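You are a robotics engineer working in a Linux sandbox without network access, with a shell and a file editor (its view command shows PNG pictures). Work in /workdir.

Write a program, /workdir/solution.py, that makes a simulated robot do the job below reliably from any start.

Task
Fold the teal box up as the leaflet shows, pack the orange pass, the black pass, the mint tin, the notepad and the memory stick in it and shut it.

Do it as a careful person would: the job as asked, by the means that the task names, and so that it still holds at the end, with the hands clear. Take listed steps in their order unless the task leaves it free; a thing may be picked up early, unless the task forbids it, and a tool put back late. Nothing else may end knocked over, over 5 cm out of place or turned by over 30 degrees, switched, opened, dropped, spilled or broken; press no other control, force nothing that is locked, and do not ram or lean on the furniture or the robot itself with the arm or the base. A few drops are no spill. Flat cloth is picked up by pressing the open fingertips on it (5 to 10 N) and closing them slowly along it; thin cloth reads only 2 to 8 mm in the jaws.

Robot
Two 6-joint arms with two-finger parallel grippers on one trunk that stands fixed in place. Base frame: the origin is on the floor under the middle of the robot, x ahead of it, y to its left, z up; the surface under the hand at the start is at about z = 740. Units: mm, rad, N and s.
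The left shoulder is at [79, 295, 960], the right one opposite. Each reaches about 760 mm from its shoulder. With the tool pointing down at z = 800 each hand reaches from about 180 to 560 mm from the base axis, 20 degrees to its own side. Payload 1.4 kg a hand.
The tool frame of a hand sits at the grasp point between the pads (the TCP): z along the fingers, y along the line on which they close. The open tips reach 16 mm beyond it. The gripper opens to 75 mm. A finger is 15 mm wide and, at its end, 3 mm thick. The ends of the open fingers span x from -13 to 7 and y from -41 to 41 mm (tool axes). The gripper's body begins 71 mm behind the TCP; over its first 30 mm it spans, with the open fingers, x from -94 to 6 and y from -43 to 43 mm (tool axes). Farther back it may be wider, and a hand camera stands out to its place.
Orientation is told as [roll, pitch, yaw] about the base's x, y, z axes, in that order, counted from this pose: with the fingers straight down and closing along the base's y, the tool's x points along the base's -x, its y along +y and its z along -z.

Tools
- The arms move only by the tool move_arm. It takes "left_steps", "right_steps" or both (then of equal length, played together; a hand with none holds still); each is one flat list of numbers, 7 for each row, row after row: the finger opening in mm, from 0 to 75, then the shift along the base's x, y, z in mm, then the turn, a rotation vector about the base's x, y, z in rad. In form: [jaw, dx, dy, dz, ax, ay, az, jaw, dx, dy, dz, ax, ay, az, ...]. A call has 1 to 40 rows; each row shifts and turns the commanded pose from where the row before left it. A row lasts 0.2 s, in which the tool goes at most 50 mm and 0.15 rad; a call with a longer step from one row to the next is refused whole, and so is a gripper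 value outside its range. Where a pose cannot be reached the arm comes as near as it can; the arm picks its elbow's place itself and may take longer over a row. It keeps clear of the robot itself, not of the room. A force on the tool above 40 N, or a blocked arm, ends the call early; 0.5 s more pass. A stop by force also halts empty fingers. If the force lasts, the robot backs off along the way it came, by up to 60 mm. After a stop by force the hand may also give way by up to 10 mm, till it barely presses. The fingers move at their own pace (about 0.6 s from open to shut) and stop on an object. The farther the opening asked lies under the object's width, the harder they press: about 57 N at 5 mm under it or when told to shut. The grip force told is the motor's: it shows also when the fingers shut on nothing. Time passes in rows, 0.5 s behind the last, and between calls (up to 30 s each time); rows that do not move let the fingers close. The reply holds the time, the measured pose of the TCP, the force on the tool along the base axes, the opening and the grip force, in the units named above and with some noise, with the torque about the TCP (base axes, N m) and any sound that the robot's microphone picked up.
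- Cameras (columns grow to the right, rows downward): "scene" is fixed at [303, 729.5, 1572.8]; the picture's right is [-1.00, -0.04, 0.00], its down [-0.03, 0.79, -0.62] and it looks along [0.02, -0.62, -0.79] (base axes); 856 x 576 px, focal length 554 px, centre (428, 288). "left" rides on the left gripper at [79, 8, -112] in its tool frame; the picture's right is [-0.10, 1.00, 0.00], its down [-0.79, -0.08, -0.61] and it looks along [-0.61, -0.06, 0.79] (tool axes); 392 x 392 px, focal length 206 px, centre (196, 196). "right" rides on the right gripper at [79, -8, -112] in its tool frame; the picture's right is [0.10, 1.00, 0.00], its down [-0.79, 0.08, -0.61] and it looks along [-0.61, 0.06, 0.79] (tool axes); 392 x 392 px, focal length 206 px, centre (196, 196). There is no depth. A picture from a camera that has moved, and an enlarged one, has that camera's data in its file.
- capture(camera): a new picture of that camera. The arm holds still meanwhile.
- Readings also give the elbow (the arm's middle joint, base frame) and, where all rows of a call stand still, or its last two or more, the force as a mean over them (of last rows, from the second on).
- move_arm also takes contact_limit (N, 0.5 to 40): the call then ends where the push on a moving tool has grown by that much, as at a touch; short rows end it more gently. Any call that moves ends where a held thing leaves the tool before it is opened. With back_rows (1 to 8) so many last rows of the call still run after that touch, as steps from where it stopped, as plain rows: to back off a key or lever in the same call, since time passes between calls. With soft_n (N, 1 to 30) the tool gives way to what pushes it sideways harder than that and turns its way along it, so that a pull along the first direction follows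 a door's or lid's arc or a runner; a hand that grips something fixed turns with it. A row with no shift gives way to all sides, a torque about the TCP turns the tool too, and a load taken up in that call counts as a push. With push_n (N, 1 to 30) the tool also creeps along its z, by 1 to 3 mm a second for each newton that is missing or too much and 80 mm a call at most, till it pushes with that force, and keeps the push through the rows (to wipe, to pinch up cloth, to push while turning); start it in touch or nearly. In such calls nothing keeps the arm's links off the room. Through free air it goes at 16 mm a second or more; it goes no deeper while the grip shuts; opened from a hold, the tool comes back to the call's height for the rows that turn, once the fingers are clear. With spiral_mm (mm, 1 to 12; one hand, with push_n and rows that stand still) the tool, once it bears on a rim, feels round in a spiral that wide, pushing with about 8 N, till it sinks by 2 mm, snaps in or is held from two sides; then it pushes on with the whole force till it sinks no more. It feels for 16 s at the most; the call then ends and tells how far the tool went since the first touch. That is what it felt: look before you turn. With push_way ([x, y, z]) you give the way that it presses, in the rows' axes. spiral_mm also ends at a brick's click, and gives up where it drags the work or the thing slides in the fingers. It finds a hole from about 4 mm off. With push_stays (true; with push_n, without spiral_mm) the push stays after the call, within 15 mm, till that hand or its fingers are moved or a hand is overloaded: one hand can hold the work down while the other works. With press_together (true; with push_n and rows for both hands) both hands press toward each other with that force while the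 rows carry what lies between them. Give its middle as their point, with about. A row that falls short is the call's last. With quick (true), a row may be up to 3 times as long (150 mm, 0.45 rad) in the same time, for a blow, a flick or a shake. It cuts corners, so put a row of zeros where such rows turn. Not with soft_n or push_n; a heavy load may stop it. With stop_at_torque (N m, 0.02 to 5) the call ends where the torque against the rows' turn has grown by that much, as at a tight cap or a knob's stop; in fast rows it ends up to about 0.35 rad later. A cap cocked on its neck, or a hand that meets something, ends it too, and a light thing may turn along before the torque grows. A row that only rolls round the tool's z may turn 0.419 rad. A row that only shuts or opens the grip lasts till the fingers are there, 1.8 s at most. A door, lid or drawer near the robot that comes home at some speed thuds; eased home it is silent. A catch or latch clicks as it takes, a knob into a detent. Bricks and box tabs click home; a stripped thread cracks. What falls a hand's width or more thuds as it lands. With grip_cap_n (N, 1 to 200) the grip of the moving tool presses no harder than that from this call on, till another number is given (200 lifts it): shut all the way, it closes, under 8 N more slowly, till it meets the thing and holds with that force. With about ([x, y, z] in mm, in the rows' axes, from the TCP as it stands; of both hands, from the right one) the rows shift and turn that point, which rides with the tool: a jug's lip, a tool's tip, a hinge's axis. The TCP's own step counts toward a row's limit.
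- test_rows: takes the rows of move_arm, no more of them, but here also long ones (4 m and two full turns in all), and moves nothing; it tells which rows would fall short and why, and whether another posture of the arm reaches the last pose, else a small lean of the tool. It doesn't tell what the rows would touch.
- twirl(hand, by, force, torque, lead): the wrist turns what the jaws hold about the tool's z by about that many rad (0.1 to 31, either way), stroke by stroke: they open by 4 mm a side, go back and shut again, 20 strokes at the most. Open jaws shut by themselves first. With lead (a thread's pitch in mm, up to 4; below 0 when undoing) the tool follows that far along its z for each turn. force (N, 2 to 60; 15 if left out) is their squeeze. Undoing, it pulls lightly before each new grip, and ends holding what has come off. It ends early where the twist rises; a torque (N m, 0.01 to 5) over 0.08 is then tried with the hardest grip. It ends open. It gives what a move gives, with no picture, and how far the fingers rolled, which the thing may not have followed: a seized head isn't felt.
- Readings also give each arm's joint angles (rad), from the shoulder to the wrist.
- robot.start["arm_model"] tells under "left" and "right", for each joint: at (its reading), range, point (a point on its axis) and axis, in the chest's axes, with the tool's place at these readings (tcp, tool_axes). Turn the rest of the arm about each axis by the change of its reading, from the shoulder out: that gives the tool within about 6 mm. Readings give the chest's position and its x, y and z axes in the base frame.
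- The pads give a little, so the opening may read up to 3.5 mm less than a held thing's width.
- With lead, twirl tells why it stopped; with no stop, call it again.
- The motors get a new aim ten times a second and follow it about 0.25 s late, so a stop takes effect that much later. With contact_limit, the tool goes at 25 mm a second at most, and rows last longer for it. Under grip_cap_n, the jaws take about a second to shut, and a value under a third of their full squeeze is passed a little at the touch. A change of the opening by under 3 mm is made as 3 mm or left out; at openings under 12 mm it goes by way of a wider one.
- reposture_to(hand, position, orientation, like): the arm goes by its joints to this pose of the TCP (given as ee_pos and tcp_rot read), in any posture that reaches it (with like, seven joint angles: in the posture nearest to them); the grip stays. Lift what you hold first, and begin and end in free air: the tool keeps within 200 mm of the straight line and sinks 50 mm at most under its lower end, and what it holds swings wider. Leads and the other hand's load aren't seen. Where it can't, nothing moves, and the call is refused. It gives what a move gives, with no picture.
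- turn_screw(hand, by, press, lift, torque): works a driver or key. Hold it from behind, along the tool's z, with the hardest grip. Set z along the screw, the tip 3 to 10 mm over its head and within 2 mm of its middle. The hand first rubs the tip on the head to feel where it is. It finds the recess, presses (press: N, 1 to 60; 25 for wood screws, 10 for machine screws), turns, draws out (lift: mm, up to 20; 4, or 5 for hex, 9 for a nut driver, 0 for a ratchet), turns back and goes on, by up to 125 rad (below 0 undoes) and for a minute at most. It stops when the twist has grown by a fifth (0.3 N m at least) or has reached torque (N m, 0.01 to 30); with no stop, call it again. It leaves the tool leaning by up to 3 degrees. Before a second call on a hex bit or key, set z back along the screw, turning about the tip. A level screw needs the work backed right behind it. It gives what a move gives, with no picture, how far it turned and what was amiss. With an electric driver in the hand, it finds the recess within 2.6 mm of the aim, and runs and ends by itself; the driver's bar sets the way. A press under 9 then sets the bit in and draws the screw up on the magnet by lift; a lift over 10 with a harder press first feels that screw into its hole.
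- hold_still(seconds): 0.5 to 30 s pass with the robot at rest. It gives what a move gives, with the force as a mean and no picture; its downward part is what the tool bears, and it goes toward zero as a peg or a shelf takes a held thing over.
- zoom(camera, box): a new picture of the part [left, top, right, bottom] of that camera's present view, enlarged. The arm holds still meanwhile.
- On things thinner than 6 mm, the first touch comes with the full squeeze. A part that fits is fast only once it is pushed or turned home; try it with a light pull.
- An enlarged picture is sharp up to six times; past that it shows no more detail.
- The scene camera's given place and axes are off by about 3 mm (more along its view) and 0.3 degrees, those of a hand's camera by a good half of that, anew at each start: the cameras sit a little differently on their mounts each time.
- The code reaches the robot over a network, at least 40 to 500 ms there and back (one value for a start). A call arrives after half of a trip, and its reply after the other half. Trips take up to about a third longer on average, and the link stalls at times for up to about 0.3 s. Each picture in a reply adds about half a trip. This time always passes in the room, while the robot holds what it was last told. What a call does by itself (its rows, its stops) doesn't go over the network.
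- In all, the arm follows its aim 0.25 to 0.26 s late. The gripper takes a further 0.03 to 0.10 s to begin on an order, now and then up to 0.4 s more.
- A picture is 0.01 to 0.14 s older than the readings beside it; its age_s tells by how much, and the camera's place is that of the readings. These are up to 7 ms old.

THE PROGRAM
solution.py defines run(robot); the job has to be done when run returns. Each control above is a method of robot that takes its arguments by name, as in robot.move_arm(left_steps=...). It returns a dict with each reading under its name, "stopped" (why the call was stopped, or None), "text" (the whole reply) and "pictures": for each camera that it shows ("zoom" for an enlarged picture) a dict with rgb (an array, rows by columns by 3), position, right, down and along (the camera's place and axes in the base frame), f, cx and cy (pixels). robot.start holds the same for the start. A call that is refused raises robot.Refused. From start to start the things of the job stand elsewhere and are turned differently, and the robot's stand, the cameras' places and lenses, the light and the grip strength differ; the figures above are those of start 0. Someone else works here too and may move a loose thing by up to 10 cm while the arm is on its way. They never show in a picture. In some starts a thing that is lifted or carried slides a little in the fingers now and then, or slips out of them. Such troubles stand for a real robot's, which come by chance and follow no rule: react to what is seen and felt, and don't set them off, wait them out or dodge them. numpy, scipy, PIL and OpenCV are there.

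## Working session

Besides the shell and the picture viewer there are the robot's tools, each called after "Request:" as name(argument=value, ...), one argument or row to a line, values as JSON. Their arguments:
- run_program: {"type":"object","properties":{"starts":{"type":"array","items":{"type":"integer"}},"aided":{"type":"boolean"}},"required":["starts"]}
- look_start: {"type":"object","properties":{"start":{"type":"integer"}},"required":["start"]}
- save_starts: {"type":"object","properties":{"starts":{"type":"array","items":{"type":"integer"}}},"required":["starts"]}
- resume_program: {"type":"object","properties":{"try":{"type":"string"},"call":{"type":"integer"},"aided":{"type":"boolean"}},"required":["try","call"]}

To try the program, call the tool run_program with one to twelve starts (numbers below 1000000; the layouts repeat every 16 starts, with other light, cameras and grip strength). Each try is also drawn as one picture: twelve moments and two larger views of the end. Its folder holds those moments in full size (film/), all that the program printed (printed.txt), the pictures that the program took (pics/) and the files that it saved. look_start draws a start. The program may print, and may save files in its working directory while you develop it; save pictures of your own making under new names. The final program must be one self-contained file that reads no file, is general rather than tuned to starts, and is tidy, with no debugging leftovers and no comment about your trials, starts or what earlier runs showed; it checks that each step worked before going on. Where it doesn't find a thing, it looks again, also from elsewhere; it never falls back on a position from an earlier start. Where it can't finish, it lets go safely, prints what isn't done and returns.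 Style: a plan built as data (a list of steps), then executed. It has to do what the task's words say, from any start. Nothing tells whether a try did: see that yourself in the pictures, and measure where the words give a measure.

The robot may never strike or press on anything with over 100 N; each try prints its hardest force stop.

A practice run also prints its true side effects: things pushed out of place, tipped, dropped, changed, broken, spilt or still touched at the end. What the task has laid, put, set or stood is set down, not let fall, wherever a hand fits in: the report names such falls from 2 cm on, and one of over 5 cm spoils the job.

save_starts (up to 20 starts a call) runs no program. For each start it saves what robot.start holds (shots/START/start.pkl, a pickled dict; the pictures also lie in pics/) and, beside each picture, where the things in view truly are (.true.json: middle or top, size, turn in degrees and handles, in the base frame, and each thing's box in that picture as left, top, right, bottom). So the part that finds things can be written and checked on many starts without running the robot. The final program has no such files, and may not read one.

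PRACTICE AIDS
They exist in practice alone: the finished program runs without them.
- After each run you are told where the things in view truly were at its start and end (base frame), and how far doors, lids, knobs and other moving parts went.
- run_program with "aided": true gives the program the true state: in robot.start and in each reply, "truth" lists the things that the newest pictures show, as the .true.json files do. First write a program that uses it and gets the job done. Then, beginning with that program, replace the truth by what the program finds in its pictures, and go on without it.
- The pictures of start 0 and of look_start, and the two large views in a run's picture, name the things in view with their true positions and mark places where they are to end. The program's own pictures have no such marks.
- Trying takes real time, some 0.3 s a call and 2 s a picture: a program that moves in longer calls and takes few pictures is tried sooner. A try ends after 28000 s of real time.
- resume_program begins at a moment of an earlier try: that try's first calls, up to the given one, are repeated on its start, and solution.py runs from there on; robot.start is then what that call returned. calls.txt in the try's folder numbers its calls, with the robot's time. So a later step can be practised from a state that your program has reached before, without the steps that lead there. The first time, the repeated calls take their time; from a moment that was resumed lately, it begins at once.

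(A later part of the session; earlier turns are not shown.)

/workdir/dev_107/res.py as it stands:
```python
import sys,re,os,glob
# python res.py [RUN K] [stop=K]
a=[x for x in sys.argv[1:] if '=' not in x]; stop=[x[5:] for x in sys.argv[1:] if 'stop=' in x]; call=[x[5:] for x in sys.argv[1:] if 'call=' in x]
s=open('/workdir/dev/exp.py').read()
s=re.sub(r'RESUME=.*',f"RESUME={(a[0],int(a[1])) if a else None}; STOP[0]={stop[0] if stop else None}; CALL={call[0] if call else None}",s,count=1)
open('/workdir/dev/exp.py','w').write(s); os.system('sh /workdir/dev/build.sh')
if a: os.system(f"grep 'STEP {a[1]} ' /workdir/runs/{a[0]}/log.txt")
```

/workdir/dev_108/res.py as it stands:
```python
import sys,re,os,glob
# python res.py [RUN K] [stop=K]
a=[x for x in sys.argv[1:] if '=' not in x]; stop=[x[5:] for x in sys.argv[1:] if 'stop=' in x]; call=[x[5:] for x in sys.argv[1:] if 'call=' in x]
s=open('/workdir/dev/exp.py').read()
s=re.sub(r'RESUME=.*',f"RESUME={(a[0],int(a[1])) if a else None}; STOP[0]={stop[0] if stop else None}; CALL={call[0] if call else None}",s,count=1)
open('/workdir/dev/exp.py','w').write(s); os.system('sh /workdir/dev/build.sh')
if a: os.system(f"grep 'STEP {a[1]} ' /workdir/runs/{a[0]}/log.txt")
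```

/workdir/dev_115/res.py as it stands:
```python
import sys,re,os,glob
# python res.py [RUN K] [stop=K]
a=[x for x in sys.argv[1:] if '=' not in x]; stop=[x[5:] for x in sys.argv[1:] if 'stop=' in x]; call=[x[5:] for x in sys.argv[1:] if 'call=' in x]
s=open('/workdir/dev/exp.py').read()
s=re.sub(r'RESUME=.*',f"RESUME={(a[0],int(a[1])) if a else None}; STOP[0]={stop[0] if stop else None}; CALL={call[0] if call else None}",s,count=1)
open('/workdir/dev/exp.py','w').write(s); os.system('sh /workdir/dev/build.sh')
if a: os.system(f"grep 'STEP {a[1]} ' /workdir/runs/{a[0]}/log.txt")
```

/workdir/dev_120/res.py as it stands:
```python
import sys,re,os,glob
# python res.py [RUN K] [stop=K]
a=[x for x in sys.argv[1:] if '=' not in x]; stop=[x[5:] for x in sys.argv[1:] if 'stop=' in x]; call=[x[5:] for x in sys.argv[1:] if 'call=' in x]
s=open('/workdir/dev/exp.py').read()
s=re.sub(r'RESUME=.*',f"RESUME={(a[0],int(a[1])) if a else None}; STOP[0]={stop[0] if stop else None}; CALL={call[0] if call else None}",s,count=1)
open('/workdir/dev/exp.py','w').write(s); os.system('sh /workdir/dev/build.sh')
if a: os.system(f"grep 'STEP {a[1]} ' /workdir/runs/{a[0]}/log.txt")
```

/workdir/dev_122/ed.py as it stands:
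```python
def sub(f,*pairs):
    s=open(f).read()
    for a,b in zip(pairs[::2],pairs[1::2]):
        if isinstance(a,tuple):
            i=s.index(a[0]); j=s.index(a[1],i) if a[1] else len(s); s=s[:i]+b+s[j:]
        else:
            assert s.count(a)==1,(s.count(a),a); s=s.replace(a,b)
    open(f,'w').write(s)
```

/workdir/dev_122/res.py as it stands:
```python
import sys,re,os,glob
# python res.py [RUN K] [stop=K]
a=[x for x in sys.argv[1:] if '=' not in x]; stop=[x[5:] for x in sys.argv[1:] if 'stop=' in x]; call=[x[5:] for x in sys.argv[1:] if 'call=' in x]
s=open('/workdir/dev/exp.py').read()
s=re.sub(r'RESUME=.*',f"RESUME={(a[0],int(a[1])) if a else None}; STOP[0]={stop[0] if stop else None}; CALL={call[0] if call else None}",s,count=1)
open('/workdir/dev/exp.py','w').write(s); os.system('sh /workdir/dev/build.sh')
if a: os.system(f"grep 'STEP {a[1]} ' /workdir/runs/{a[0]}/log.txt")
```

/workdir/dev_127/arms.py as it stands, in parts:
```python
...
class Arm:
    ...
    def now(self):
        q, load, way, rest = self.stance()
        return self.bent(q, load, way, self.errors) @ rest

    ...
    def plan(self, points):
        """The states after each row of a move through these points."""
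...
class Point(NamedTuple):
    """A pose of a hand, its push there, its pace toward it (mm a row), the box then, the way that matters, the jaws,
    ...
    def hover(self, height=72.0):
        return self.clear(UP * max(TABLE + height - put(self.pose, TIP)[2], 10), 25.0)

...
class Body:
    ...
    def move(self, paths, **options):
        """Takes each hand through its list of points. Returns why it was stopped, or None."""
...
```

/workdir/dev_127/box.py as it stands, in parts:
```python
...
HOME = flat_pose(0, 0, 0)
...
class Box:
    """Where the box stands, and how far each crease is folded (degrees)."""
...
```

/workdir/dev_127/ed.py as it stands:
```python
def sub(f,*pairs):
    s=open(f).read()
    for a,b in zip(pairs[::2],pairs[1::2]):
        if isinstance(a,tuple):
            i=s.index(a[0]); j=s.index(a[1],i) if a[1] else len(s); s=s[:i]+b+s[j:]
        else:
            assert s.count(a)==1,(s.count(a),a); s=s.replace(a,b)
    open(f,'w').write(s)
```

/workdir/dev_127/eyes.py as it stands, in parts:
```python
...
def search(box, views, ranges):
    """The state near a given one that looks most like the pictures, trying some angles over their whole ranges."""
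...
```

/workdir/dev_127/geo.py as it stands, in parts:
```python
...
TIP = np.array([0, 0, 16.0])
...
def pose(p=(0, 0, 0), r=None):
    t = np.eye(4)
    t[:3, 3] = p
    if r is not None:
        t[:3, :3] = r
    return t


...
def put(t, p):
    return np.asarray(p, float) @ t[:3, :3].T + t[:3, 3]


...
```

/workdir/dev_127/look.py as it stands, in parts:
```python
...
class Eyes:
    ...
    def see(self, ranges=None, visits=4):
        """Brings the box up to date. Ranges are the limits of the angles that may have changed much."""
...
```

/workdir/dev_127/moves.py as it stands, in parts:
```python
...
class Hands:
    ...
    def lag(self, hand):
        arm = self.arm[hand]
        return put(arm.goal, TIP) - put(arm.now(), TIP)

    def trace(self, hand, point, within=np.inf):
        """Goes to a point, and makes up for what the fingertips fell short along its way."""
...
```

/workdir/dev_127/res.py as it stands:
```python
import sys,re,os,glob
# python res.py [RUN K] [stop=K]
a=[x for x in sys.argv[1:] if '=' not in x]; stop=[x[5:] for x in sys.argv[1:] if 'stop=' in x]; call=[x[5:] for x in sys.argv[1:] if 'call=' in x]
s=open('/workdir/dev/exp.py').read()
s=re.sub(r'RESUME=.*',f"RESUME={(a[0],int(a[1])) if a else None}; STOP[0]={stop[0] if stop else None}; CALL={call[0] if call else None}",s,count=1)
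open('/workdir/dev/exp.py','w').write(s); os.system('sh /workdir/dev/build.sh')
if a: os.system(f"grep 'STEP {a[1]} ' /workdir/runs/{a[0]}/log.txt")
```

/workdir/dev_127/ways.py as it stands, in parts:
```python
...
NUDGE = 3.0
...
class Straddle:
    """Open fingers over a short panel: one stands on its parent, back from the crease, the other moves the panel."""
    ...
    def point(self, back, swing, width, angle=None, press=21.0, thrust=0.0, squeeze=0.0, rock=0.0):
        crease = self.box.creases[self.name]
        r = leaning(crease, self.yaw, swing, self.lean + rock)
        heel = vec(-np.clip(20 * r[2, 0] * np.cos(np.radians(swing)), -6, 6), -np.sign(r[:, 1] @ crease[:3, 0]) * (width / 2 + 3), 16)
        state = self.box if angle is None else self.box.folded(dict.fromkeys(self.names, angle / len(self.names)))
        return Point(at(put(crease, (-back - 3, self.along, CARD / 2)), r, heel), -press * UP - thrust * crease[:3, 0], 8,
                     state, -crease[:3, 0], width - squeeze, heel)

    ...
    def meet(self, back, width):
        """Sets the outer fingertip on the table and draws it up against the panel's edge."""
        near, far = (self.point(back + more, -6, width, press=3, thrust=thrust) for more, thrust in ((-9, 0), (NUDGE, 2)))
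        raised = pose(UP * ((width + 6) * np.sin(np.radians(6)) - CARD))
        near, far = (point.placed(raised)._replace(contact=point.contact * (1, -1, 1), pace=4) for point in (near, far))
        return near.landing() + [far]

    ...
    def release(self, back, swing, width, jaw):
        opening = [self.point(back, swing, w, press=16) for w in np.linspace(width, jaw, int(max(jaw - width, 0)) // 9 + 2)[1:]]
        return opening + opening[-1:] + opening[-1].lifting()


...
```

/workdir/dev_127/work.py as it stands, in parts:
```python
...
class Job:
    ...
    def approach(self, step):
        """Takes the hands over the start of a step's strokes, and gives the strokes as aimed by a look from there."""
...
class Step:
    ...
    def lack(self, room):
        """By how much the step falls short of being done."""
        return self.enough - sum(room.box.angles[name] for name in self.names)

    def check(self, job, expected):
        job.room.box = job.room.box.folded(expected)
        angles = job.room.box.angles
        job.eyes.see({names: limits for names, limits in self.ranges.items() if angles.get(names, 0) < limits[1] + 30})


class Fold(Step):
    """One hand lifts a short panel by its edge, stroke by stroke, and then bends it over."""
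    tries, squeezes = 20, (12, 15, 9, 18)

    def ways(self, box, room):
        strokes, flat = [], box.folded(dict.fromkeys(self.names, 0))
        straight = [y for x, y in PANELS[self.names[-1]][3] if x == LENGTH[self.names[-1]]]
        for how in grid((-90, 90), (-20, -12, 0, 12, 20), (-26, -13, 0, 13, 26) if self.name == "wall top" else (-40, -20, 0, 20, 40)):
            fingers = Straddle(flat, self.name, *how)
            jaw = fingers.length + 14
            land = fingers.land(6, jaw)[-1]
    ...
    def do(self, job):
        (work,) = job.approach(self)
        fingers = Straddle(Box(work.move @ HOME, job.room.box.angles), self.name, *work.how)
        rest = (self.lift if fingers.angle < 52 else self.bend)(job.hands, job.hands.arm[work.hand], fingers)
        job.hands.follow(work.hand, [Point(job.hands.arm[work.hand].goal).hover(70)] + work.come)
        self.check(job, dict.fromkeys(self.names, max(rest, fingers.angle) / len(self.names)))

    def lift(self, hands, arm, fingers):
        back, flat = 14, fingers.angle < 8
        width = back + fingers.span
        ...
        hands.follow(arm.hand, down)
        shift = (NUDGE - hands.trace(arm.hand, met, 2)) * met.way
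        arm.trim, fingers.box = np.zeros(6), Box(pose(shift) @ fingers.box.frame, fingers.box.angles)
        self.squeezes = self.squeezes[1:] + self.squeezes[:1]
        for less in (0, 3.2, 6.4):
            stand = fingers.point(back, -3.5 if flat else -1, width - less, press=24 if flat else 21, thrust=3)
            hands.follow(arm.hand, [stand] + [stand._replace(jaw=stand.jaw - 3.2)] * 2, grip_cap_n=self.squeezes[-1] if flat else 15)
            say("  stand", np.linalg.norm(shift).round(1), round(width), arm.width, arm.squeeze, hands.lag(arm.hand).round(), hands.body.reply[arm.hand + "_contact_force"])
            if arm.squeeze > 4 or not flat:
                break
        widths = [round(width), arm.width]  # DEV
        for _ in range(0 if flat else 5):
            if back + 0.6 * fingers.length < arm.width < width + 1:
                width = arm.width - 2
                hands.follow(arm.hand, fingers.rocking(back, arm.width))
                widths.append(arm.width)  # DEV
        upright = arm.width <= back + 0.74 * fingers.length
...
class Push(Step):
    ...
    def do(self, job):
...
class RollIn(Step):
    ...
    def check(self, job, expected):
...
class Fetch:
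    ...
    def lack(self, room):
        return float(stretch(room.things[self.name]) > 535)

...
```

View /tmp/a.png

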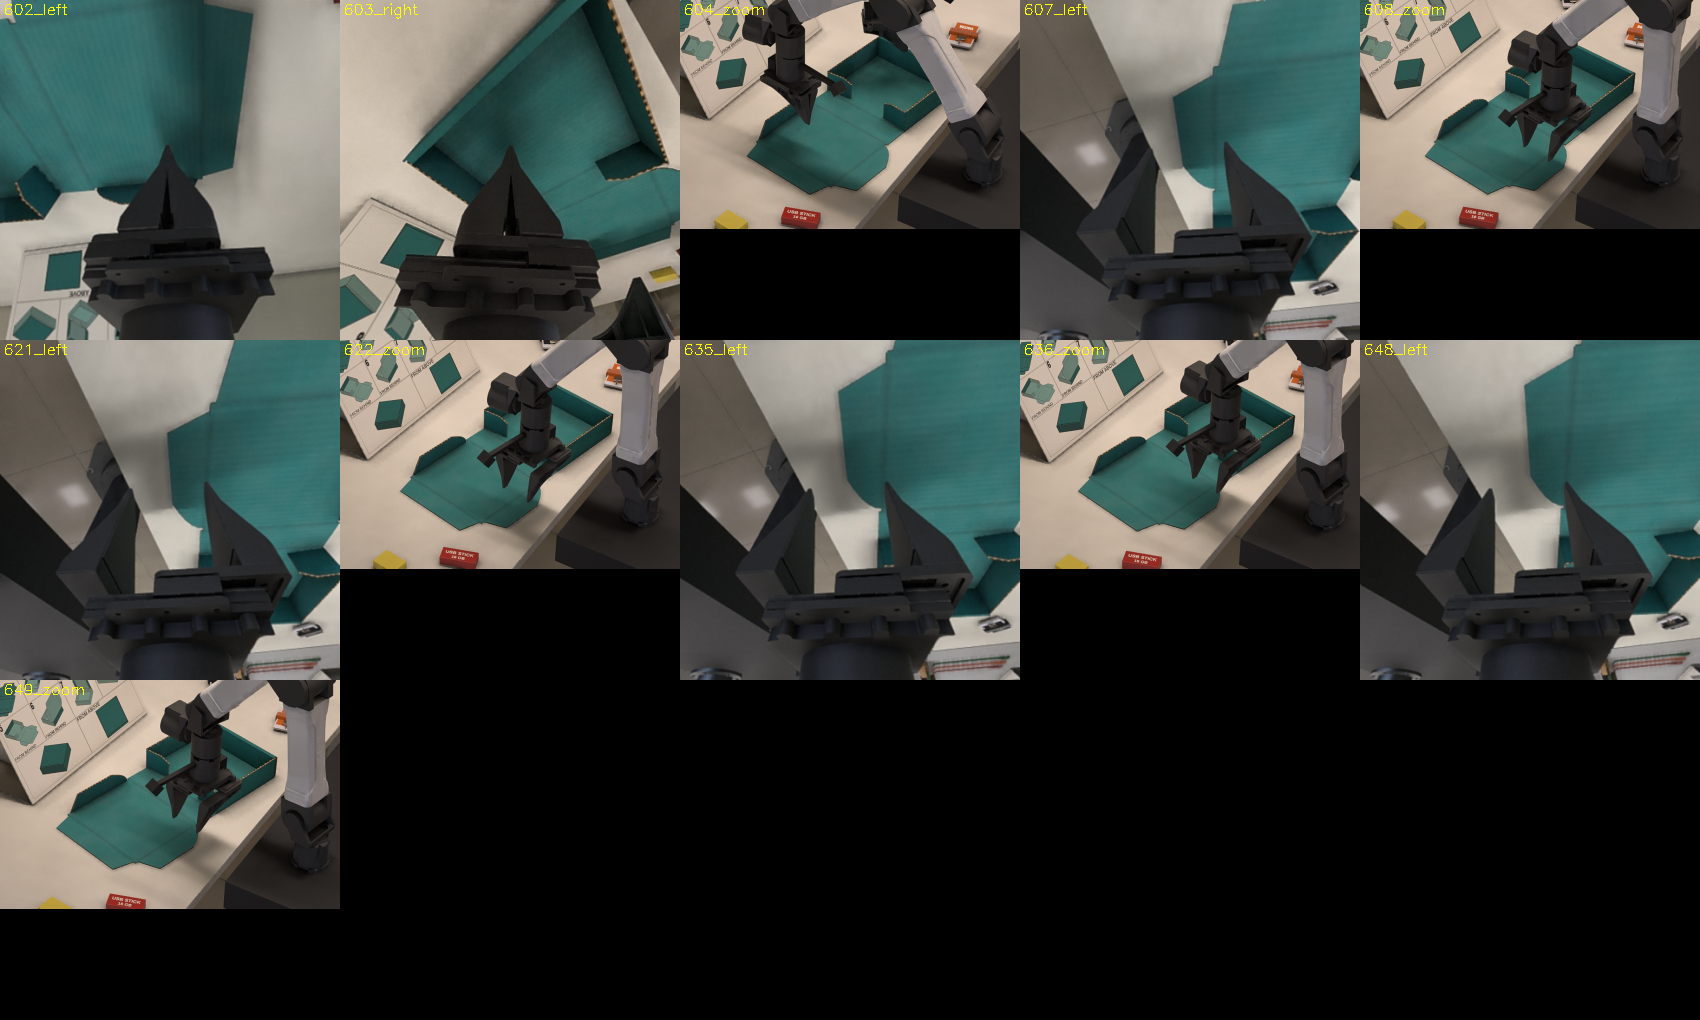

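```bash
cd /workdir/runs; for r in 128 129; do for f in $(ls ${r}_start414/pics/*_left.json | sort -V | sed -n '2p;5p;8p'); do echo $f; cat $f | tr -d ' \n' | cut -c1-150; echo; done; done; cd ../dev; cat > probe.py <<'E'
step=plan[0]; job.content=-1; job.ahead=[]
job.eyes.see()
old=job.hands.follow
def follow(hand,points,**o):
    old(hand,points,**o); a=job.hands.arm[hand]; T={t['name']:t for t in SPY.truth}; w=T.get('teal box left lid wing',{})
    say('     ',len(points),'tip',put(a.now(),TIP).round(1),'lag',job.hands.lag(hand).round(1),'trim',a.trim[:3].round(1),'w',a.width,a.squeeze,'F',a.felt,'piv',w.get('pivot'),w.get('now'))
job.hands.follow=follow
for k in range(3):
    step.do(job)
    if job.room.box.angles[step.name]>6: break
E
python res.py 129_start414 21 call=636
```

```text
128_start414/pics/007_left.json
{"position":[423.5,250.2,1029.9],"right":[0.9958,-0.0911,0.0096],"down":[-0.0699,-0.6895,0.7209],"along":[-0.059,-0.7185,-0.6931],"f":205.7,"cx":196.0

128_start414/pics/014_left.json
{"position":[285.7,138.1,1029.7],"right":[0.3457,0.9309,-0.1184],"down":[0.759,-0.2031,0.6186],"along":[0.5518,-0.3037,-0.7767],"f":205.7,"cx":196.0,"

128_start414/pics/022_left.json
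{"position":[229.8,-21.2,1037.1],"right":[-0.4078,0.9024,-0.1393],"down":[0.663,0.3975,0.6344],"along":[0.6279,0.1664,-0.7603],"f":205.7,"cx":196.0,"c

129_start414/pics/007_left.json
{"position":[423.7,249.7,1030.1],"right":[0.9955,-0.0939,0.0108],"down":[-0.0727,-0.6878,0.7222],"along":[-0.0604,-0.7198,-0.6916],"f":205.7,"cx":196.

129_start414/pics/014_left.json
{"position":[285.3,138.5,1028.4],"right":[0.3461,0.9303,-0.1218],"down":[0.7615,-0.2027,0.6157],"along":[0.548,-0.3059,-0.7785],"f":205.7,"cx":196.0,"

129_start414/pics/022_left.json
{"position":[229.4,-21.7,1037.4],"right":[-0.4102,0.9014,-0.139],"down":[0.6625,0.3993,0.6338],"along":[0.6268,0.1678,-0.7609],"f":205.7,"cx":196.0,"c

[515] STEP 21 Fold left lid wing t 1058 cpu 57
```

Request:
resume_program(
  try="128_start414",
  call=636,
  aided=true,
)

```text
start 414: the program ran to its end; ended at 1301 s after 38 calls; force stops 0; side effects: none; picture: runs/132_start414/film.png
truly, at the start (base frame, mm): teal box middle [454.0, 42.0, 741.0], turned -10.0 degrees; orange pass middle [347.0, -234.0, 748.0], turned 11.0 degrees; teal box inside top [454.0, 44.0, 743.0], turned -10.0 degrees; black pass middle [705.0, -250.0, 748.0], turned 34.0 degrees; mint tin middle [535.0, 450.0, 749.0], turned -5.0 degrees; notepad middle [545.0, 578.0, 749.0], turned 167.0 degrees; memory stick middle [340.0, 483.0, 749.0], turned -162.0 degrees; teal box left front ear middle [303.0, -51.0, 741.0], turned to -0.0 degrees (shut 90.0, open 0.0); teal box left lid wing middle [374.0, 295.0, 741.0], turned to 0.0 degrees (shut 90.0, open 0.0); teal box left side middle [323.0, 65.0, 741.0], turned to 0.0 degrees (shut 90.0, open 0.0); teal box left back ear middle [343.0, 181.0, 741.0],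 turned to 0.0 degrees (shut 90.0, open 0.0); teal box lid middle [494.0, 270.0, 741.0], turned to 0.0 degrees (shut 90.0, open 0.0); teal box front wall middle [434.0, -74.0, 741.0], turned to -0.0 degrees (shut 90.0, open 0.0); teal box wall top middle [428.0, -104.0, 741.0], turned to -0.0 degrees (shut 90.0, open 0.0); teal box inner wall middle [423.0, -133.0, 741.0], turned to -0.0 degrees (shut 90.0, open 0.0); teal box lid flap middle [513.0, 377.0, 741.0], turned to 0.0 degrees (shut 90.0, open 0.0)
truly, at the end (base frame, mm): teal box middle [401.0, 35.0, 742.0], turned -18.0 degrees; orange pass middle [347.0, -234.0, 748.0], turned 11.0 degrees; black pass middle [561.0, -297.0, 748.0], turned 33.0 degrees; mint tin middle [392.0, 635.0, 749.0], turned 28.0 degrees; notepad middle [443.0, 566.0, 749.0], turned 173.0 degrees; memory stick middle [340.0, 483.0, 749.0], turned -162.0 degrees; teal box left lid wing middle [358.0, 297.0, 746.0], turned to 13.2 degrees (shut 90.0, open 0.0); teal box lid middle [473.0, 255.0, 741.0], turned to 0.0 degrees (shut 90.0, open 0.0); teal box left back ear middle [354.0, 141.0, 768.0], turned to 94.7 degrees (shut 90.0, open 0.0); teal box lid flap middle [507.0, 358.0, 742.0], turned to 0.1 degrees (shut 90.0, open 0.0); teal box back wall middle [438.0, 148.0, 742.0], turned to -0.0 degrees (shut 90.0, open 0.0); teal box right lid wing middle [569.0, 227.0, 762.0], turned to 96.3 degrees (shut 90.0, open 0.0); teal box left side middle [300.0, 68.0, 768.0], turned to 90.6 degrees (shut 90.0, open 0.0); teal box right back ear middle [500.0, 91.0, 768.0], turned to 98.9 degrees (shut 90.0, open 0.0); green lanyard head middle [350.0, -689.0, 795.0], turned -90.0 degrees; teal box right side middle [502.0, 2.0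, 768.0], turned to 90.6 degrees (shut 90.0, open 0.0)
truly, parts that move: teal box left front ear turns from 90 (shut) to 0 (open) degrees: -0 at the start, -77.2 to 141.7 on the way, 89.6 at the end; teal box left lid wing turns from 90 (shut) to 0 (open) degrees: 0 at the start, 0 to 13.2 on the way, 13.2 at the end; teal box left side turns from 90 (shut) to 0 (open) degrees: 0 at the start, 0 to 160.5 on the way, 90.6 at the end; teal box left back ear turns from 90 (shut) to 0 (open) degrees: 0 at the start, -77.1 to 159.3 on the way, 94.7 at the end; teal box lid turns from 90 (shut) to 0 (open) degrees: 0 at the start, 0 to 0 on the way, 0 at the end; teal box front wall turns from 90 (shut) to 0 (open) degrees: -0 at the start, -0.1 to 90.6 on the way, 89.5 at the end; teal box wall top turns from 90 (shut) to 0 (open) degrees: -0 at the start, -0 to 98 on the way, 90.4 at the end; teal box inner wall turns from 90 (shut) to 0 (open) degrees: -0 at the start, -4.3 to 110.2 on the way, 88.8 at the end
```

```bash
cd /workdir/runs; d=$(ls -d 13*_start414 | tail -1); echo $d; cut -c1-190 $d/log.txt
```

```text
132_start414
[646] GRAFT {'Ls': 90.6, 'Lb': 94.7, 'Rb': 99.0, 'B': -0.0, 'Lid': 0.0, 'Lw': 0.1, 'Rw': 96.4, 'Fl': 0.1}
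[648]  see ls 189/211 398,59,-14 e3,-1,0 l0,-1,0
[648]  settle [0.81] l(90, 0, 0) 
[649]       1 tip [331.3 312.7 819.8] lag [1.1 0.3 0.2] trim [0. 0. 0.] w 58.4 0.0 F [-1.5  0.6  0.2] piv [351.0, 292.0, 741.0] 0.1
[650]       1 tip [ 260.4 -470.7  974. ] lag [-0.4  0.7  0. ] trim [0. 0. 0.] w 0.0 35.8 F [-4.9  3.  -2.3] piv [351.0, 292.0, 741.0] 0.1
[651]       3 tip [328.7 314.4 744.1] lag [ 2.8 -0.4 -0.5] trim [0. 0. 0.] w 58.4 0.0 F [ 2.  -0.6  5.2] piv [351.0, 292.0, 741.0] 0.1
[652]       1 tip [330.4 313.8 742.3] lag [12.8 -2.7  1.3] trim [0. 0. 0.] w 58.6 1.0 F [-3.9  1.1  4.8] piv [352.0, 292.0, 741.0] 0.1
[653]       1 tip [338.2 312.1 742.2] lag [ 4.9 -0.9  1.4] trim [ 7.8 -1.9 -0. ] w 58.6 0.7 F [-5.4  1.5  5. ] piv [355.0, 291.0, 741.0] 0.1
[654]       1 tip [355.2 308.7 744.4] lag [-12.1   2.4  -0.7] trim [11.7 -2.9 -0. ] w 58.4 0.1 F [-3.3  0.3  1.4] piv [368.0, 289.0, 742.0] 0.0
[655]       3 tip [359.3 308.8 743.2] lag [-4.3 -0.5 -1.9] trim [0. 0. 0.] w 54.8 0.1 F [ 0.8 -0.3 24.5] piv [373.0, 288.0, 742.0] -0.0
[655]   stand 15.3 58 54.8 0.1 [-4. -1. -2.] [0.8, -0.3, 24.5]
[656]       3 tip [360.1 308.1 743.4] lag [-3.6 -0.3 -2.1] trim [0. 0. 0.] w 52.7 4.6 F [-0.4  0.3 24.2] piv [373.0, 288.0, 741.0] 0.0
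[656]   stand 15.3 58 52.7 4.6 [-4. -0. -2.] [-0.4, 0.3, 24.2]
[657]       10 tip [363.1 307.7 756.2] lag [-2.4 -1.   0.3] trim [0. 0. 0.] w 44.1 0.0 F [-5.2  1.1 18.1] piv [373.0, 288.0, 741.0] 0.1
[657]   lift 58 52.7 44.1 G 0.0
[658]       7 tip [352.7 310.7 769.9] lag [ 0.1 -2.  -0.1] trim [0. 0. 0.] w 71.4 0.1 F [-1.5 -0.2 -2.1] piv [373.0, 288.0, 741.0] 0.1
[659]       2 tip [331.2 314.3 820.3] lag [ 1.3 -0.6 -0.3] trim [0. 0. 0.] w 59.4 0.1 F [ 2.7 -1.5  0.9] piv [373.0, 288.0, 741.0] 0.1
[661]  see ls 180/204 406,53,-17 e3,-1,0 l0,-1,1 Lw0~1(0)
[661]  settle [0.57] l(90, 0, 0) 
[662]       1 tip [354.1 310.8 820.8] lag [ 0.8 -0.  -0.8] trim [0. 0. 0.] w 59.4 0.0 F [-4.7  0.7 -0.5] piv [373.0, 288.0, 741.0] 0.1
[663]       3 tip [351.1 312.6 743.7] lag [ 2.9 -0.6 -0.9] trim [0. 0. 0.] w 59.4 0.1 F [-0.3 -0.3  6.2] piv [373.0, 288.0, 741.0] 0.1
[664]       1 tip [352.4 311.5 742.6] lag [13.1 -3.   0.1] trim [0. 0. 0.] w 59.4 0.0 F [-3.8  2.8 -1.2] piv [373.0, 288.0, 741.0] 0.1
[665]       1 tip [363.3 308.4 742.9] lag [ 2.2  0.  -0.2] trim [ 7.6 -2.4 -0. ] w 59.6 1.0 F [-6.6  0.6  6. ] piv [374.0, 287.0, 741.0] 0.1
[666]       1 tip [363.2 308.4 742.6] lag [2.3 0.1 0.1] trim [ 9.3 -2.9 -0.1] w 59.6 1.1 F [-3.   1.4  6.1] piv [374.0, 287.0, 741.0] 0.1
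[667]       1 tip [363.3 308.3 742.6] lag [2.2 0.1 0.1] trim [10.9 -3.4 -0.1] w 59.6 1.3 F [-4.1  1.4  6. ] piv [374.0, 287.0, 741.0] 0.1
[668]       1 tip [363.2 308.2 742.4] lag [2.3 0.2 0.3] trim [12.4 -3.8 -0.1] w 59.8 0.9 F [-4.2  1.7  5.6] piv [374.0, 287.0, 741.0] 0.1
[669]       3 tip [364.8 309.9 742.6] lag [-1.5 -0.8 -2.2] trim [0. 0. 0.] w 58.2 14.5 F [-2.1  0.7 25. ] piv [374.0, 287.0, 741.0] 0.2
[669]   stand 0.9 58 58.2 14.5 [-1. -1. -2.] [-2.1, 0.7, 25.0]
[670]       10 tip [365.7 307.9 758.3] lag [ 1.   0.1 -1.4] trim [0. 0. 0.] w 50.2 0.2 F [-2.7  0.4 16.9] piv [376.0, 287.0, 741.0] 13.2
[670]   lift 58 58.2 50.2 G 0.2
[671]       6 tip [361.5 311.  768.6] lag [-0.3 -1.4  0.3] trim [0. 0. 0.] w 70.8 0.0 F [ 1.   0.6 -1.5] piv [376.0, 287.0, 741.0] 13.2
[672]       2 tip [354.8 312.  819.5] lag [ 0.4 -0.6 -0.4] trim [0. 0. 0.] w 58.8 0.0 F [ 3.5 -0.8 -0.7] piv [376.0, 287.0, 741.0] 13.2
[674]  see ls 205/222 407,52,-18 e3,-1,1 l0,-1,1 Lw14~1(13)
[674] END cpu 1 clock None
```

```bash
cd /workdir/runs; python3 - <<'E'
import glob,re,numpy as np,collections
rows=[]
for f in sorted(glob.glob('1[01][0-9]_*/log.txt')+glob.glob('129_*/log.txt')+glob.glob('091_*/log.txt')):
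    cur=None
    for l in open(f):
        m=re.search(r'STEP (\d+) (\w+) (.*) t ',l)
        if m:
            cur={'left lid wing':'Lw','right lid wing':'Rw','lid flap':'Fl','left side':'Ls','right side':'Rs','wall top':'T'}.get(m.group(3)) if m.group(2)=='Fold' else None; ang=0; lifted=False; n=0; k=0
        if not cur: continue
        if '  stand' in l: st=l.split(); n+=1
        if '  lift' in l: lifted=l.strip(); k+=1
        m=re.search(r' '+cur+r'(-?\d+)~(\d+)\((-?\d+)\)',l)
        if m and lifted:
            t=int(m.group(3))
            if ang<4: rows.append((cur,n,float(st[2]),float(st[3])-float(st[4]),float(st[5]),t>=4,(12,15,9,18)[(k-1)%4]))
            ang=t; lifted=False; n=0
for name in ('Lw','T','other'):
    R=[r for r in rows if r[0]==name or name=='other' and r[0] not in('Lw','T')]
    print(name)
    for lo,hi in ((0,4),(4,5.5),(5.5,7),(7,8.5),(8.5,10),(10,12),(12,30)):
        print('  squeeze',lo,hi,*['n%d %d/%d'%(n,sum(r[5] for r in R if lo<r[4]<=hi and r[1]==n),sum(1 for r in R if lo<r[4]<=hi and r[1]==n)) for n in (1,2,3)])
    print('  cap',*['%d: %d/%d'%(c,sum(r[5] for r in R if r[6]==c),sum(1 for r in R if r[6]==c)) for c in (12,15,9,18)])
E
```

```text
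Lw
  squeeze 0 4 n1 0/0 n2 0/0 n3 3/4
  squeeze 4 5.5 n1 7/11 n2 1/3 n3 0/0
  squeeze 5.5 7 n1 15/25 n2 3/5 n3 0/1
  squeeze 7 8.5 n1 6/13 n2 0/1 n3 0/0
  squeeze 8.5 10 n1 6/7 n2 2/2 n3 2/2
  squeeze 10 12 n1 12/15 n2 4/5 n3 0/0
  squeeze 12 30 n1 20/22 n2 2/2 n3 3/3
  cap 12: 65/87 15: 15/22 9: 2/7 18: 4/5
T
  squeeze 0 4 n1 0/0 n2 0/0 n3 0/1
  squeeze 4 5.5 n1 9/11 n2 1/3 n3 0/0
  squeeze 5.5 7 n1 9/10 n2 2/2 n3 1/1
  squeeze 7 8.5 n1 8/13 n2 4/5 n3 1/2
  squeeze 8.5 10 n1 10/14 n2 1/1 n3 0/1
  squeeze 10 12 n1 21/30 n2 0/2 n3 0/0
  squeeze 12 30 n1 19/22 n2 0/0 n3 0/0
  cap 12: 64/87 15: 17/23 9: 4/6 18: 1/2
other
  squeeze 0 4 n1 0/0 n2 0/0 n3 1/1
  squeeze 4 5.5 n1 14/15 n2 4/4 n3 1/1
  squeeze 5.5 7 n1 21/24 n2 8/8 n3 0/0
  squeeze 7 8.5 n1 23/27 n2 7/8 n3 0/0
  squeeze 8.5 10 n1 25/26 n2 11/12 n3 0/0
  squeeze 10 12 n1 36/43 n2 25/26 n3 1/1
  squeeze 12 30 n1 135/136 n2 27/27 n3 5/5
  cap 12: 328/344 15: 13/16 9: 2/3 18: 1/1
```

```bash
cd /workdir/dev; cat > probe.py <<'E'
step=plan[0]; job.content=0.3; job.ahead=[]
job.eyes.see()
hands=job.hands
def piv():
    T={t['name']:t for t in SPY.truth}; return T.get('teal box left lid wing',{}).get('pivot',[0])[0]
for k in range(7):
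    job.content=0.55
    (work,)=job.approach(step); arm=hands.arm[work.hand]
    fingers=Straddle(Box(work.move@HOME,job.room.box.angles),step.name,*work.how)
    back=14; width=back+fingers.span
    *down,met=fingers.meet(back,width); p0=piv()
    hands.follow(arm.hand,down); n=SPY.n
    shift=(NUDGE-hands.trace(arm.hand,met,2))*met.way
    out=[SPY.n-n,(shift@met.way).round(1),'piv',piv()-p0]
    arm.trim,fingers.box=np.zeros(6),Box(pose(shift)@fingers.box.frame,fingers.box.angles)
    for less in (0,3.2,6.4,9.6):
        stand=fingers.point(back,-3.5,width-less,press=24,thrust=3)
        hands.follow(arm.hand,[stand]+[stand._replace(jaw=stand.jaw-3.2)]*2,grip_cap_n=12)
        out+=['|',arm.width,arm.squeeze,piv()-p0]
    say(*out)
    hands.follow(arm.hand,fingers.release(back,-3,arm.width,71))
    hands.follow(work.hand,[Point(arm.goal).hover(70)]+work.come)
    step.check(job,{})
E
python res.py 129_start414 21 call=636
```

```text
[515] STEP 21 Fold left lid wing t 1058 cpu 57
```

Request:
resume_program(
  try="128_start414",
  call=636,
  aided=true,
)

```text
start 414: the program ran to its end; ended at 1485 s after 116 calls; force stops 0; side effects: none; picture: runs/133_start414/film.png
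truly, at the start (base frame, mm): teal box middle [454.0, 42.0, 741.0], turned -10.0 degrees; orange pass middle [347.0, -234.0, 748.0], turned 11.0 degrees; teal box inside top [454.0, 44.0, 743.0], turned -10.0 degrees; black pass middle [705.0, -250.0, 748.0], turned 34.0 degrees; mint tin middle [535.0, 450.0, 749.0], turned -5.0 degrees; notepad middle [545.0, 578.0, 749.0], turned 167.0 degrees; memory stick middle [340.0, 483.0, 749.0], turned -162.0 degrees; teal box left front ear middle [303.0, -51.0, 741.0], turned to -0.0 degrees (shut 90.0, open 0.0); teal box left lid wing middle [374.0, 295.0, 741.0], turned to 0.0 degrees (shut 90.0, open 0.0); teal box left side middle [323.0, 65.0, 741.0], turned to 0.0 degrees (shut 90.0, open 0.0); teal box left back ear middle [343.0, 181.0, 741.0], turned to 0.0 degrees (shut 90.0, open 0.0); teal box lid middle [494.0, 270.0, 741.0], turned to 0.0 degrees (shut 90.0, open 0.0); teal box front wall middle [434.0, -74.0, 741.0], turned to -0.0 degrees (shut 90.0, open 0.0); teal box wall top middle [428.0, -104.0, 741.0], turned to -0.0 degrees (shut 90.0, open 0.0); teal box inner wall middle [423.0, -133.0, 741.0], turned to -0.0 degrees (shut 90.0, open 0.0); teal box lid flap middle [513.0, 377.0, 741.0], turned to 0.0 degrees (shut 90.0, open 0.0)
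truly, at the end (base frame, mm): teal box middle [402.0, 36.0, 742.0], turned -18.0 degrees; orange pass middle [347.0, -234.0, 748.0], turned 11.0 degrees; black pass middle [561.0, -297.0, 748.0], turned 33.0 degrees; mint tin middle [392.0, 635.0, 749.0], turned 28.0 degrees; notepad middle [443.0, 566.0, 749.0], turned 173.0 degrees; memory stick middle [340.0, 483.0, 749.0], turned -162.0 degrees; teal box left lid wing middle [358.0, 297.0, 742.0], turned to 1.3 degrees (shut 90.0, open 0.0); teal box lid middle [473.0, 256.0, 741.0], turned to 0.0 degrees (shut 90.0, open 0.0); teal box left back ear middle [355.0, 141.0, 768.0], turned to 94.6 degrees (shut 90.0, open 0.0); teal box lid flap middle [507.0, 359.0, 742.0], turned to 0.1 degrees (shut 90.0, open 0.0); teal box back wall middle [439.0, 149.0, 742.0], turned to -0.0 degrees (shut 90.0, open 0.0); teal box left side middle [301.0, 69.0, 768.0], turned to 90.6 degrees (shut 90.0, open 0.0); teal box right lid wing middle [569.0, 229.0, 762.0], turned to 96.3 degrees (shut 90.0, open 0.0); teal box right back ear middle [501.0, 92.0, 768.0], turned to 98.9 degrees (shut 90.0, open 0.0); green lanyard head middle [350.0, -689.0, 795.0], turned -90.0 degrees; teal box right side middle [503.0, 3.0, 768.0], turned to 90.6 degrees (shut 90.0, open 0.0)
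truly, parts that move: teal box left front ear turns from 90 (shut) to 0 (open) degrees: -0 at the start, -0 to -0 on the way, -0 at the end; teal box left lid wing turns from 90 (shut) to 0 (open) degrees: 0 at the start, 0 to 2.2 on the way, 1.3 at the end; teal box left side turns from 90 (shut) to 0 (open) degrees: 0 at the start, 0 to 90.6 on the way, 90.6 at the end; teal box left back ear turns from 90 (shut) to 0 (open) degrees: 0 at the start, 0 to 94.7 on the way, 94.6 at the end; teal box lid turns from 90 (shut) to 0 (open) degrees: 0 at the start, 0 to 0 on the way, 0 at the end; teal box front wall turns from 90 (shut) to 0 (open) degrees: -0 at the start, -0 to 89.5 on the way, 89.5 at the end; teal box wall top turns from 90 (shut) to 0 (open) degrees: -0 at the start, -0 to 90.4 on the way, 90.4 at the end; teal box inner wall turns from 90 (shut) to 0 (open) degrees: -0 at the start, -0 to 88.8 on the way, 88.8 at the end
```

```bash
cd /workdir/runs; d=$(ls -d 13*_start414 | tail -1); echo $d; cut -c1-190 $d/log.txt | grep -v " see "
```

```text
133_start414
[646] GRAFT {'Ls': 90.6, 'Rs': 90.6, 'Lb': 94.7, 'Rb': 99.0, 'B': -0.0, 'Lid': 0.0, 'Lw': 0.1, 'Rw': 96.4, 'Fl': 0.1}
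[648]  settle [0.8] l(90, 0, 0) 
[657] 2 4.3 piv 6.0 | 57.1 10.7 6.0 | 56.9 9.5 6.0 | 56.9 9.3 6.0 | 56.9 9.4 6.0
[661]  settle [0.72] l(90, 0, 0) 
[670] 3 1.3 piv 8.0 | 56.3 3.9 8.0 | 52.1 2.6 8.0 | 51.9 13.3 8.0 | 51.7 13.2 8.0
[674]  settle [0.61] l(90, 0, 0) 
[683] 3 2.9 piv 7.0 | 56.5 5.9 7.0 | 54.0 11.1 6.0 | 54.0 10.6 6.0 | 54.0 10.3 6.0
[687]  settle [0.5] l(90, 0, 0) [395.  60. -10.]
[687]  slide 1.0 l(-60, 200, 0, 0, 0) r(-55, -45, 0, 0, 0)
[698]  settle [0.89] l(90, 0, 0) 
[710] 3 2.4 piv 8.0 | 56.1 6.0 8.0 | 52.5 7.2 7.0 | 52.3 14.6 7.0 | 52.3 14.1 7.0
[714]  settle [0.79] l(90, 0, 0) 
[723] 3 2.0 piv 8.0 | 56.3 1.6 7.0 | 52.9 0.0 7.0 | 52.5 12.0 7.0 | 52.3 12.0 7.0
[727]  settle [0.7] l(90, 0, 0) 
[735] 2 4.4 piv 5.0 | 57.8 12.7 5.0 | 57.5 12.1 5.0 | 57.5 11.6 5.0 | 57.5 11.3 5.0
[739]  settle [0.61] l(90, 0, 0) 
[748] 3 2.1 piv 6.0 | 55.4 4.4 5.0 | 55.0 13.5 5.0 | 55.0 13.7 5.0 | 55.0 13.2 5.0
[752] END cpu 6 clock None
```

```bash
cd /workdir/dev; rm probe.py; PYTHONPATH=. python3 - <<'E'
from ed import sub
sub('work.py','tries, squeezes = 20, (12, 15, 9, 18)','tries, squeezes = 20, (12, 15, 18)',
'if arm.squeeze > 4 or not flat:','if arm.squeeze > 9 or not flat:',
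'''        self.check(job, dict.fromkeys(self.names, max(rest, fingers.angle) / len(self.names)))
''','''        self.check(job, dict.fromkeys(self.names, max(rest, fingers.angle) / len(self.names)))
        if self.enough - self.lack(job.room) < fingers.angle + 3:
            job.failed += job.chosen
''')
E
cd ../runs; python3 - <<'E'
import glob,re,numpy as np,collections
D=collections.Counter(); D2=collections.Counter(); E=collections.defaultdict(list)
for f in sorted(glob.glob('1[01][0-9]_*/log.txt')+glob.glob('129_*/log.txt')):
    first={};re_={};sw={};k=-1
    for l in open(f):
        m=re.search(r'STEP (\d+) (\w+) (.*) t ',l)
        if m: k=int(m.group(1))
        for w in ('Lw','Rw'):
            m=re.search(w+r'(\d+)~(\d+)\((\d+)\)',l)
            if m and k in (20,21): first[w]=int(m.group(3))
            if m and k in (23,24):
                if w not in re_ and w in first:
                    D[w,int(m.group(3))-first[w]]+=1
                    if abs(int(m.group(3))-first[w])>2: print(f,w,first[w],m.group(3))
                re_[w]=int(m.group(3)); E[w,l.split()[2],int(m.group(2))].append(int(m.group(1))-int(m.group(3)))
            m=re.search(r'  swing .* '+w+r'(\d+)',l)
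            if m and w in re_ and w not in sw: sw[w]=1; D2[w,int(m.group(1))-re_[w]]+=1
print(sorted(D.items())); print(sorted(D2.items()))
for k in sorted(E): print(k,dict(sorted(collections.Counter(E[k]).items())))
E
cat ../dev/eyes.py | sed -n '/^def search/,$p'
```

```text
111_start340/log.txt Rw 94 88
111_start356/log.txt Rw 92 85
[(('Lw', -1), 4), (('Lw', 0), 70), (('Rw', -7), 1), (('Rw', -6), 1), (('Rw', -1), 19), (('Rw', 0), 53)]
[(('Lw', -7), 2), (('Lw', -6), 2), (('Lw', -5), 14), (('Lw', -4), 9), (('Lw', -3), 13), (('Lw', -2), 11), (('Lw', -1), 4), (('Lw', 0), 15), (('Lw', 1), 2), (('Rw', -3), 1), (('Rw', -1), 5), (('Rw', 0), 58), (('Rw', 1), 1)]
('Lw', 'lrs', 25) {-2: 1}
('Lw', 'lrsl', 1) {-2: 1}
('Lw', 'ls', 0) {-2: 8, -1: 15}
('Lw', 'ls', 1) {-2: 10, -1: 18, 0: 2}
('Lw', 'ls', 2) {-2: 1}
('Lw', 'ls', 25) {-2: 1, -1: 5}
('Lw', 'lsl', 0) {-1: 1}
('Lw', 'lsl', 1) {-2: 1, -1: 4}
('Lw', 'lsr', 1) {-2: 1}
('Lw', 'rs', 1) {-1: 4, 0: 2, 2: 5, 3: 1}
('Lw', 'rs', 25) {-2: 1}
('Lw', 'rsl', 1) {-2: 1}
('Rw', 'ls', 0) {-1: 1, 1: 1}
('Rw', 'ls', 1) {-2: 1, 0: 3, 1: 7, 2: 32, 3: 1, 8: 2}
('Rw', 'ls', 2) {-2: 1, -1: 1, 2: 1}
('Rw', 'ls', 3) {0: 1}
('Rw', 'ls', 6) {-18: 1, -8: 1, -3: 1}
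('Rw', 'ls', 7) {2: 1}
('Rw', 'ls', 9) {-22: 1, -21: 1, -11: 1}
('Rw', 'ls', 10) {-18: 1}
('Rw', 'ls', 11) {-28: 1, -17: 1}
('Rw', 'ls', 12) {-22: 1}
('Rw', 'lsl', 0) {1: 1}
('Rw', 'lsl', 1) {-2: 3, -1: 3, 0: 3}
('Rw', 'lsl', 2) {-3: 1}
('Rw', 'lsr', 1) {1: 1}
('Rw', 'rs', 0) {-2: 2, -1: 4}
('Rw', 'rs', 1) {-1: 1, 0: 1, 1: 3, 2: 1}
('Rw', 'rs', 25) {-3: 1}
('Rw', 'rsr', 1) {-2: 1}
def search(box, views, ranges):
    """The state near a given one that looks most like the pictures, trying some angles over their whole ranges."""
    for view in views:
        view.grain = (2 * np.linalg.norm(view.pose[:3, 3] - box.frame[:3, 3]) / view.f) ** 2
    best = (likeness(box, views), box)
    better = lambda states: max([best] + [(likeness(state, views), state) for state in states], key=score_of)
    for step in (10, 4, 2):
        for _ in range(20):
            last, best = best, better(varied(best[1], side * step * way) for way in np.eye(3, 17) * [[1], [1], [0.3]] for side in (-1, 1))
            if best is last:
                break
        for names, (low, high) in ranges.items():
            names = np.atleast_1d(names)
            best = better(best[1].folded(dict.fromkeys(names, angle / len(names))) for angle in np.arange(low, high + 1, 3 + step / 2))
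    return best[1]


def correction(view, errors):
    return pose(errors[:3]) @ turn(view.pivot, errors[3:], 1)


def fit(start, expected, spread, views):
    """Fits the box, and small errors of the cameras, to the edges. Returns the box, its covariance, the cameras' corrections, and the marks sought and found."""
    loose = np.concatenate([spread, *[view.spread for view in views]])
    x = np.zeros(len(loose))
    x[:17] = np.r_[start.frame[:2, 3] - expected.frame[:2, 3], np.degrees(wrap(yaw_of(start.frame) - yaw_of(expected.frame))),
                   [start.angles[name] - expected.angles[name] for name in NAMES[1:]]]
    for reach in (12, 8, 5, 4, 3):
        box = varied(expected, x[:17])
        creases = np.array([box.creases[name] for name in NAMES[1:]])
        rows, offs, found, sought = [], [], [], []
        for k, view in enumerate(views):
            own = slice(17 + 6 * k, 23 + 6 * k)
            camera = correction(view, x[own]) @ view.pose
            marks, points, px, n, wanted = Edges(box, view, camera).match(reach)
            local = put(inv(camera), points)
            pull = np.c_[n, -dot(n, local[:, :2]) / local[:, 2]] * view.f / local[:, 2:] @ camera[:3, :3].T
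            row = np.zeros((len(marks), len(x)))
            row[:, :3] = np.c_[pull[:, :2], np.radians(np.cross(points - box.frame[:3, 3], pull)[:, 2])]
            row[:, 3:17] = np.radians(dot(np.cross(points[:, None] - creases[:, :3, 3], creases[:, :3, 1]), pull[:, None])) * CARRIES[MARK_PANEL[marks]]
            row[:, own] = -np.c_[pull, np.cross(points - view.pivot, pull)]
            noise = np.hypot(0.5, 0.5 * view.f / local[:, 2])
            rows.append(row / noise[:, None])
            offs.append(dot(px - view.project(points, camera), n) / noise)
            found.append(marks)
            sought.append(wanted)
        rows, offs, found, sought = map(np.concatenate, (rows, offs, found, sought))
        step = np.zeros(len(x))
        for _ in range(4):
            weights = 0.25 / (1 + ((offs - rows @ step) / (reach - 1)) ** 2) ** 2
            covariance = np.linalg.inv(rows.T * weights @ rows + np.diag(loose ** -2.0))
            step = covariance @ (rows.T @ (weights * offs) - x / loose ** 2)
        x += step
    good = np.abs(offs - rows @ step) < 2
    count = lambda marks: np.bincount(MARK_PANEL[marks], minlength=len(NAMES))
    corrections = [correction(view, errors) for view, errors in zip(views, x[17:].reshape(-1, 6))]
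    return varied(expected, x[:17]), covariance[:17, :17], corrections, count(sought), count(found[good])
```

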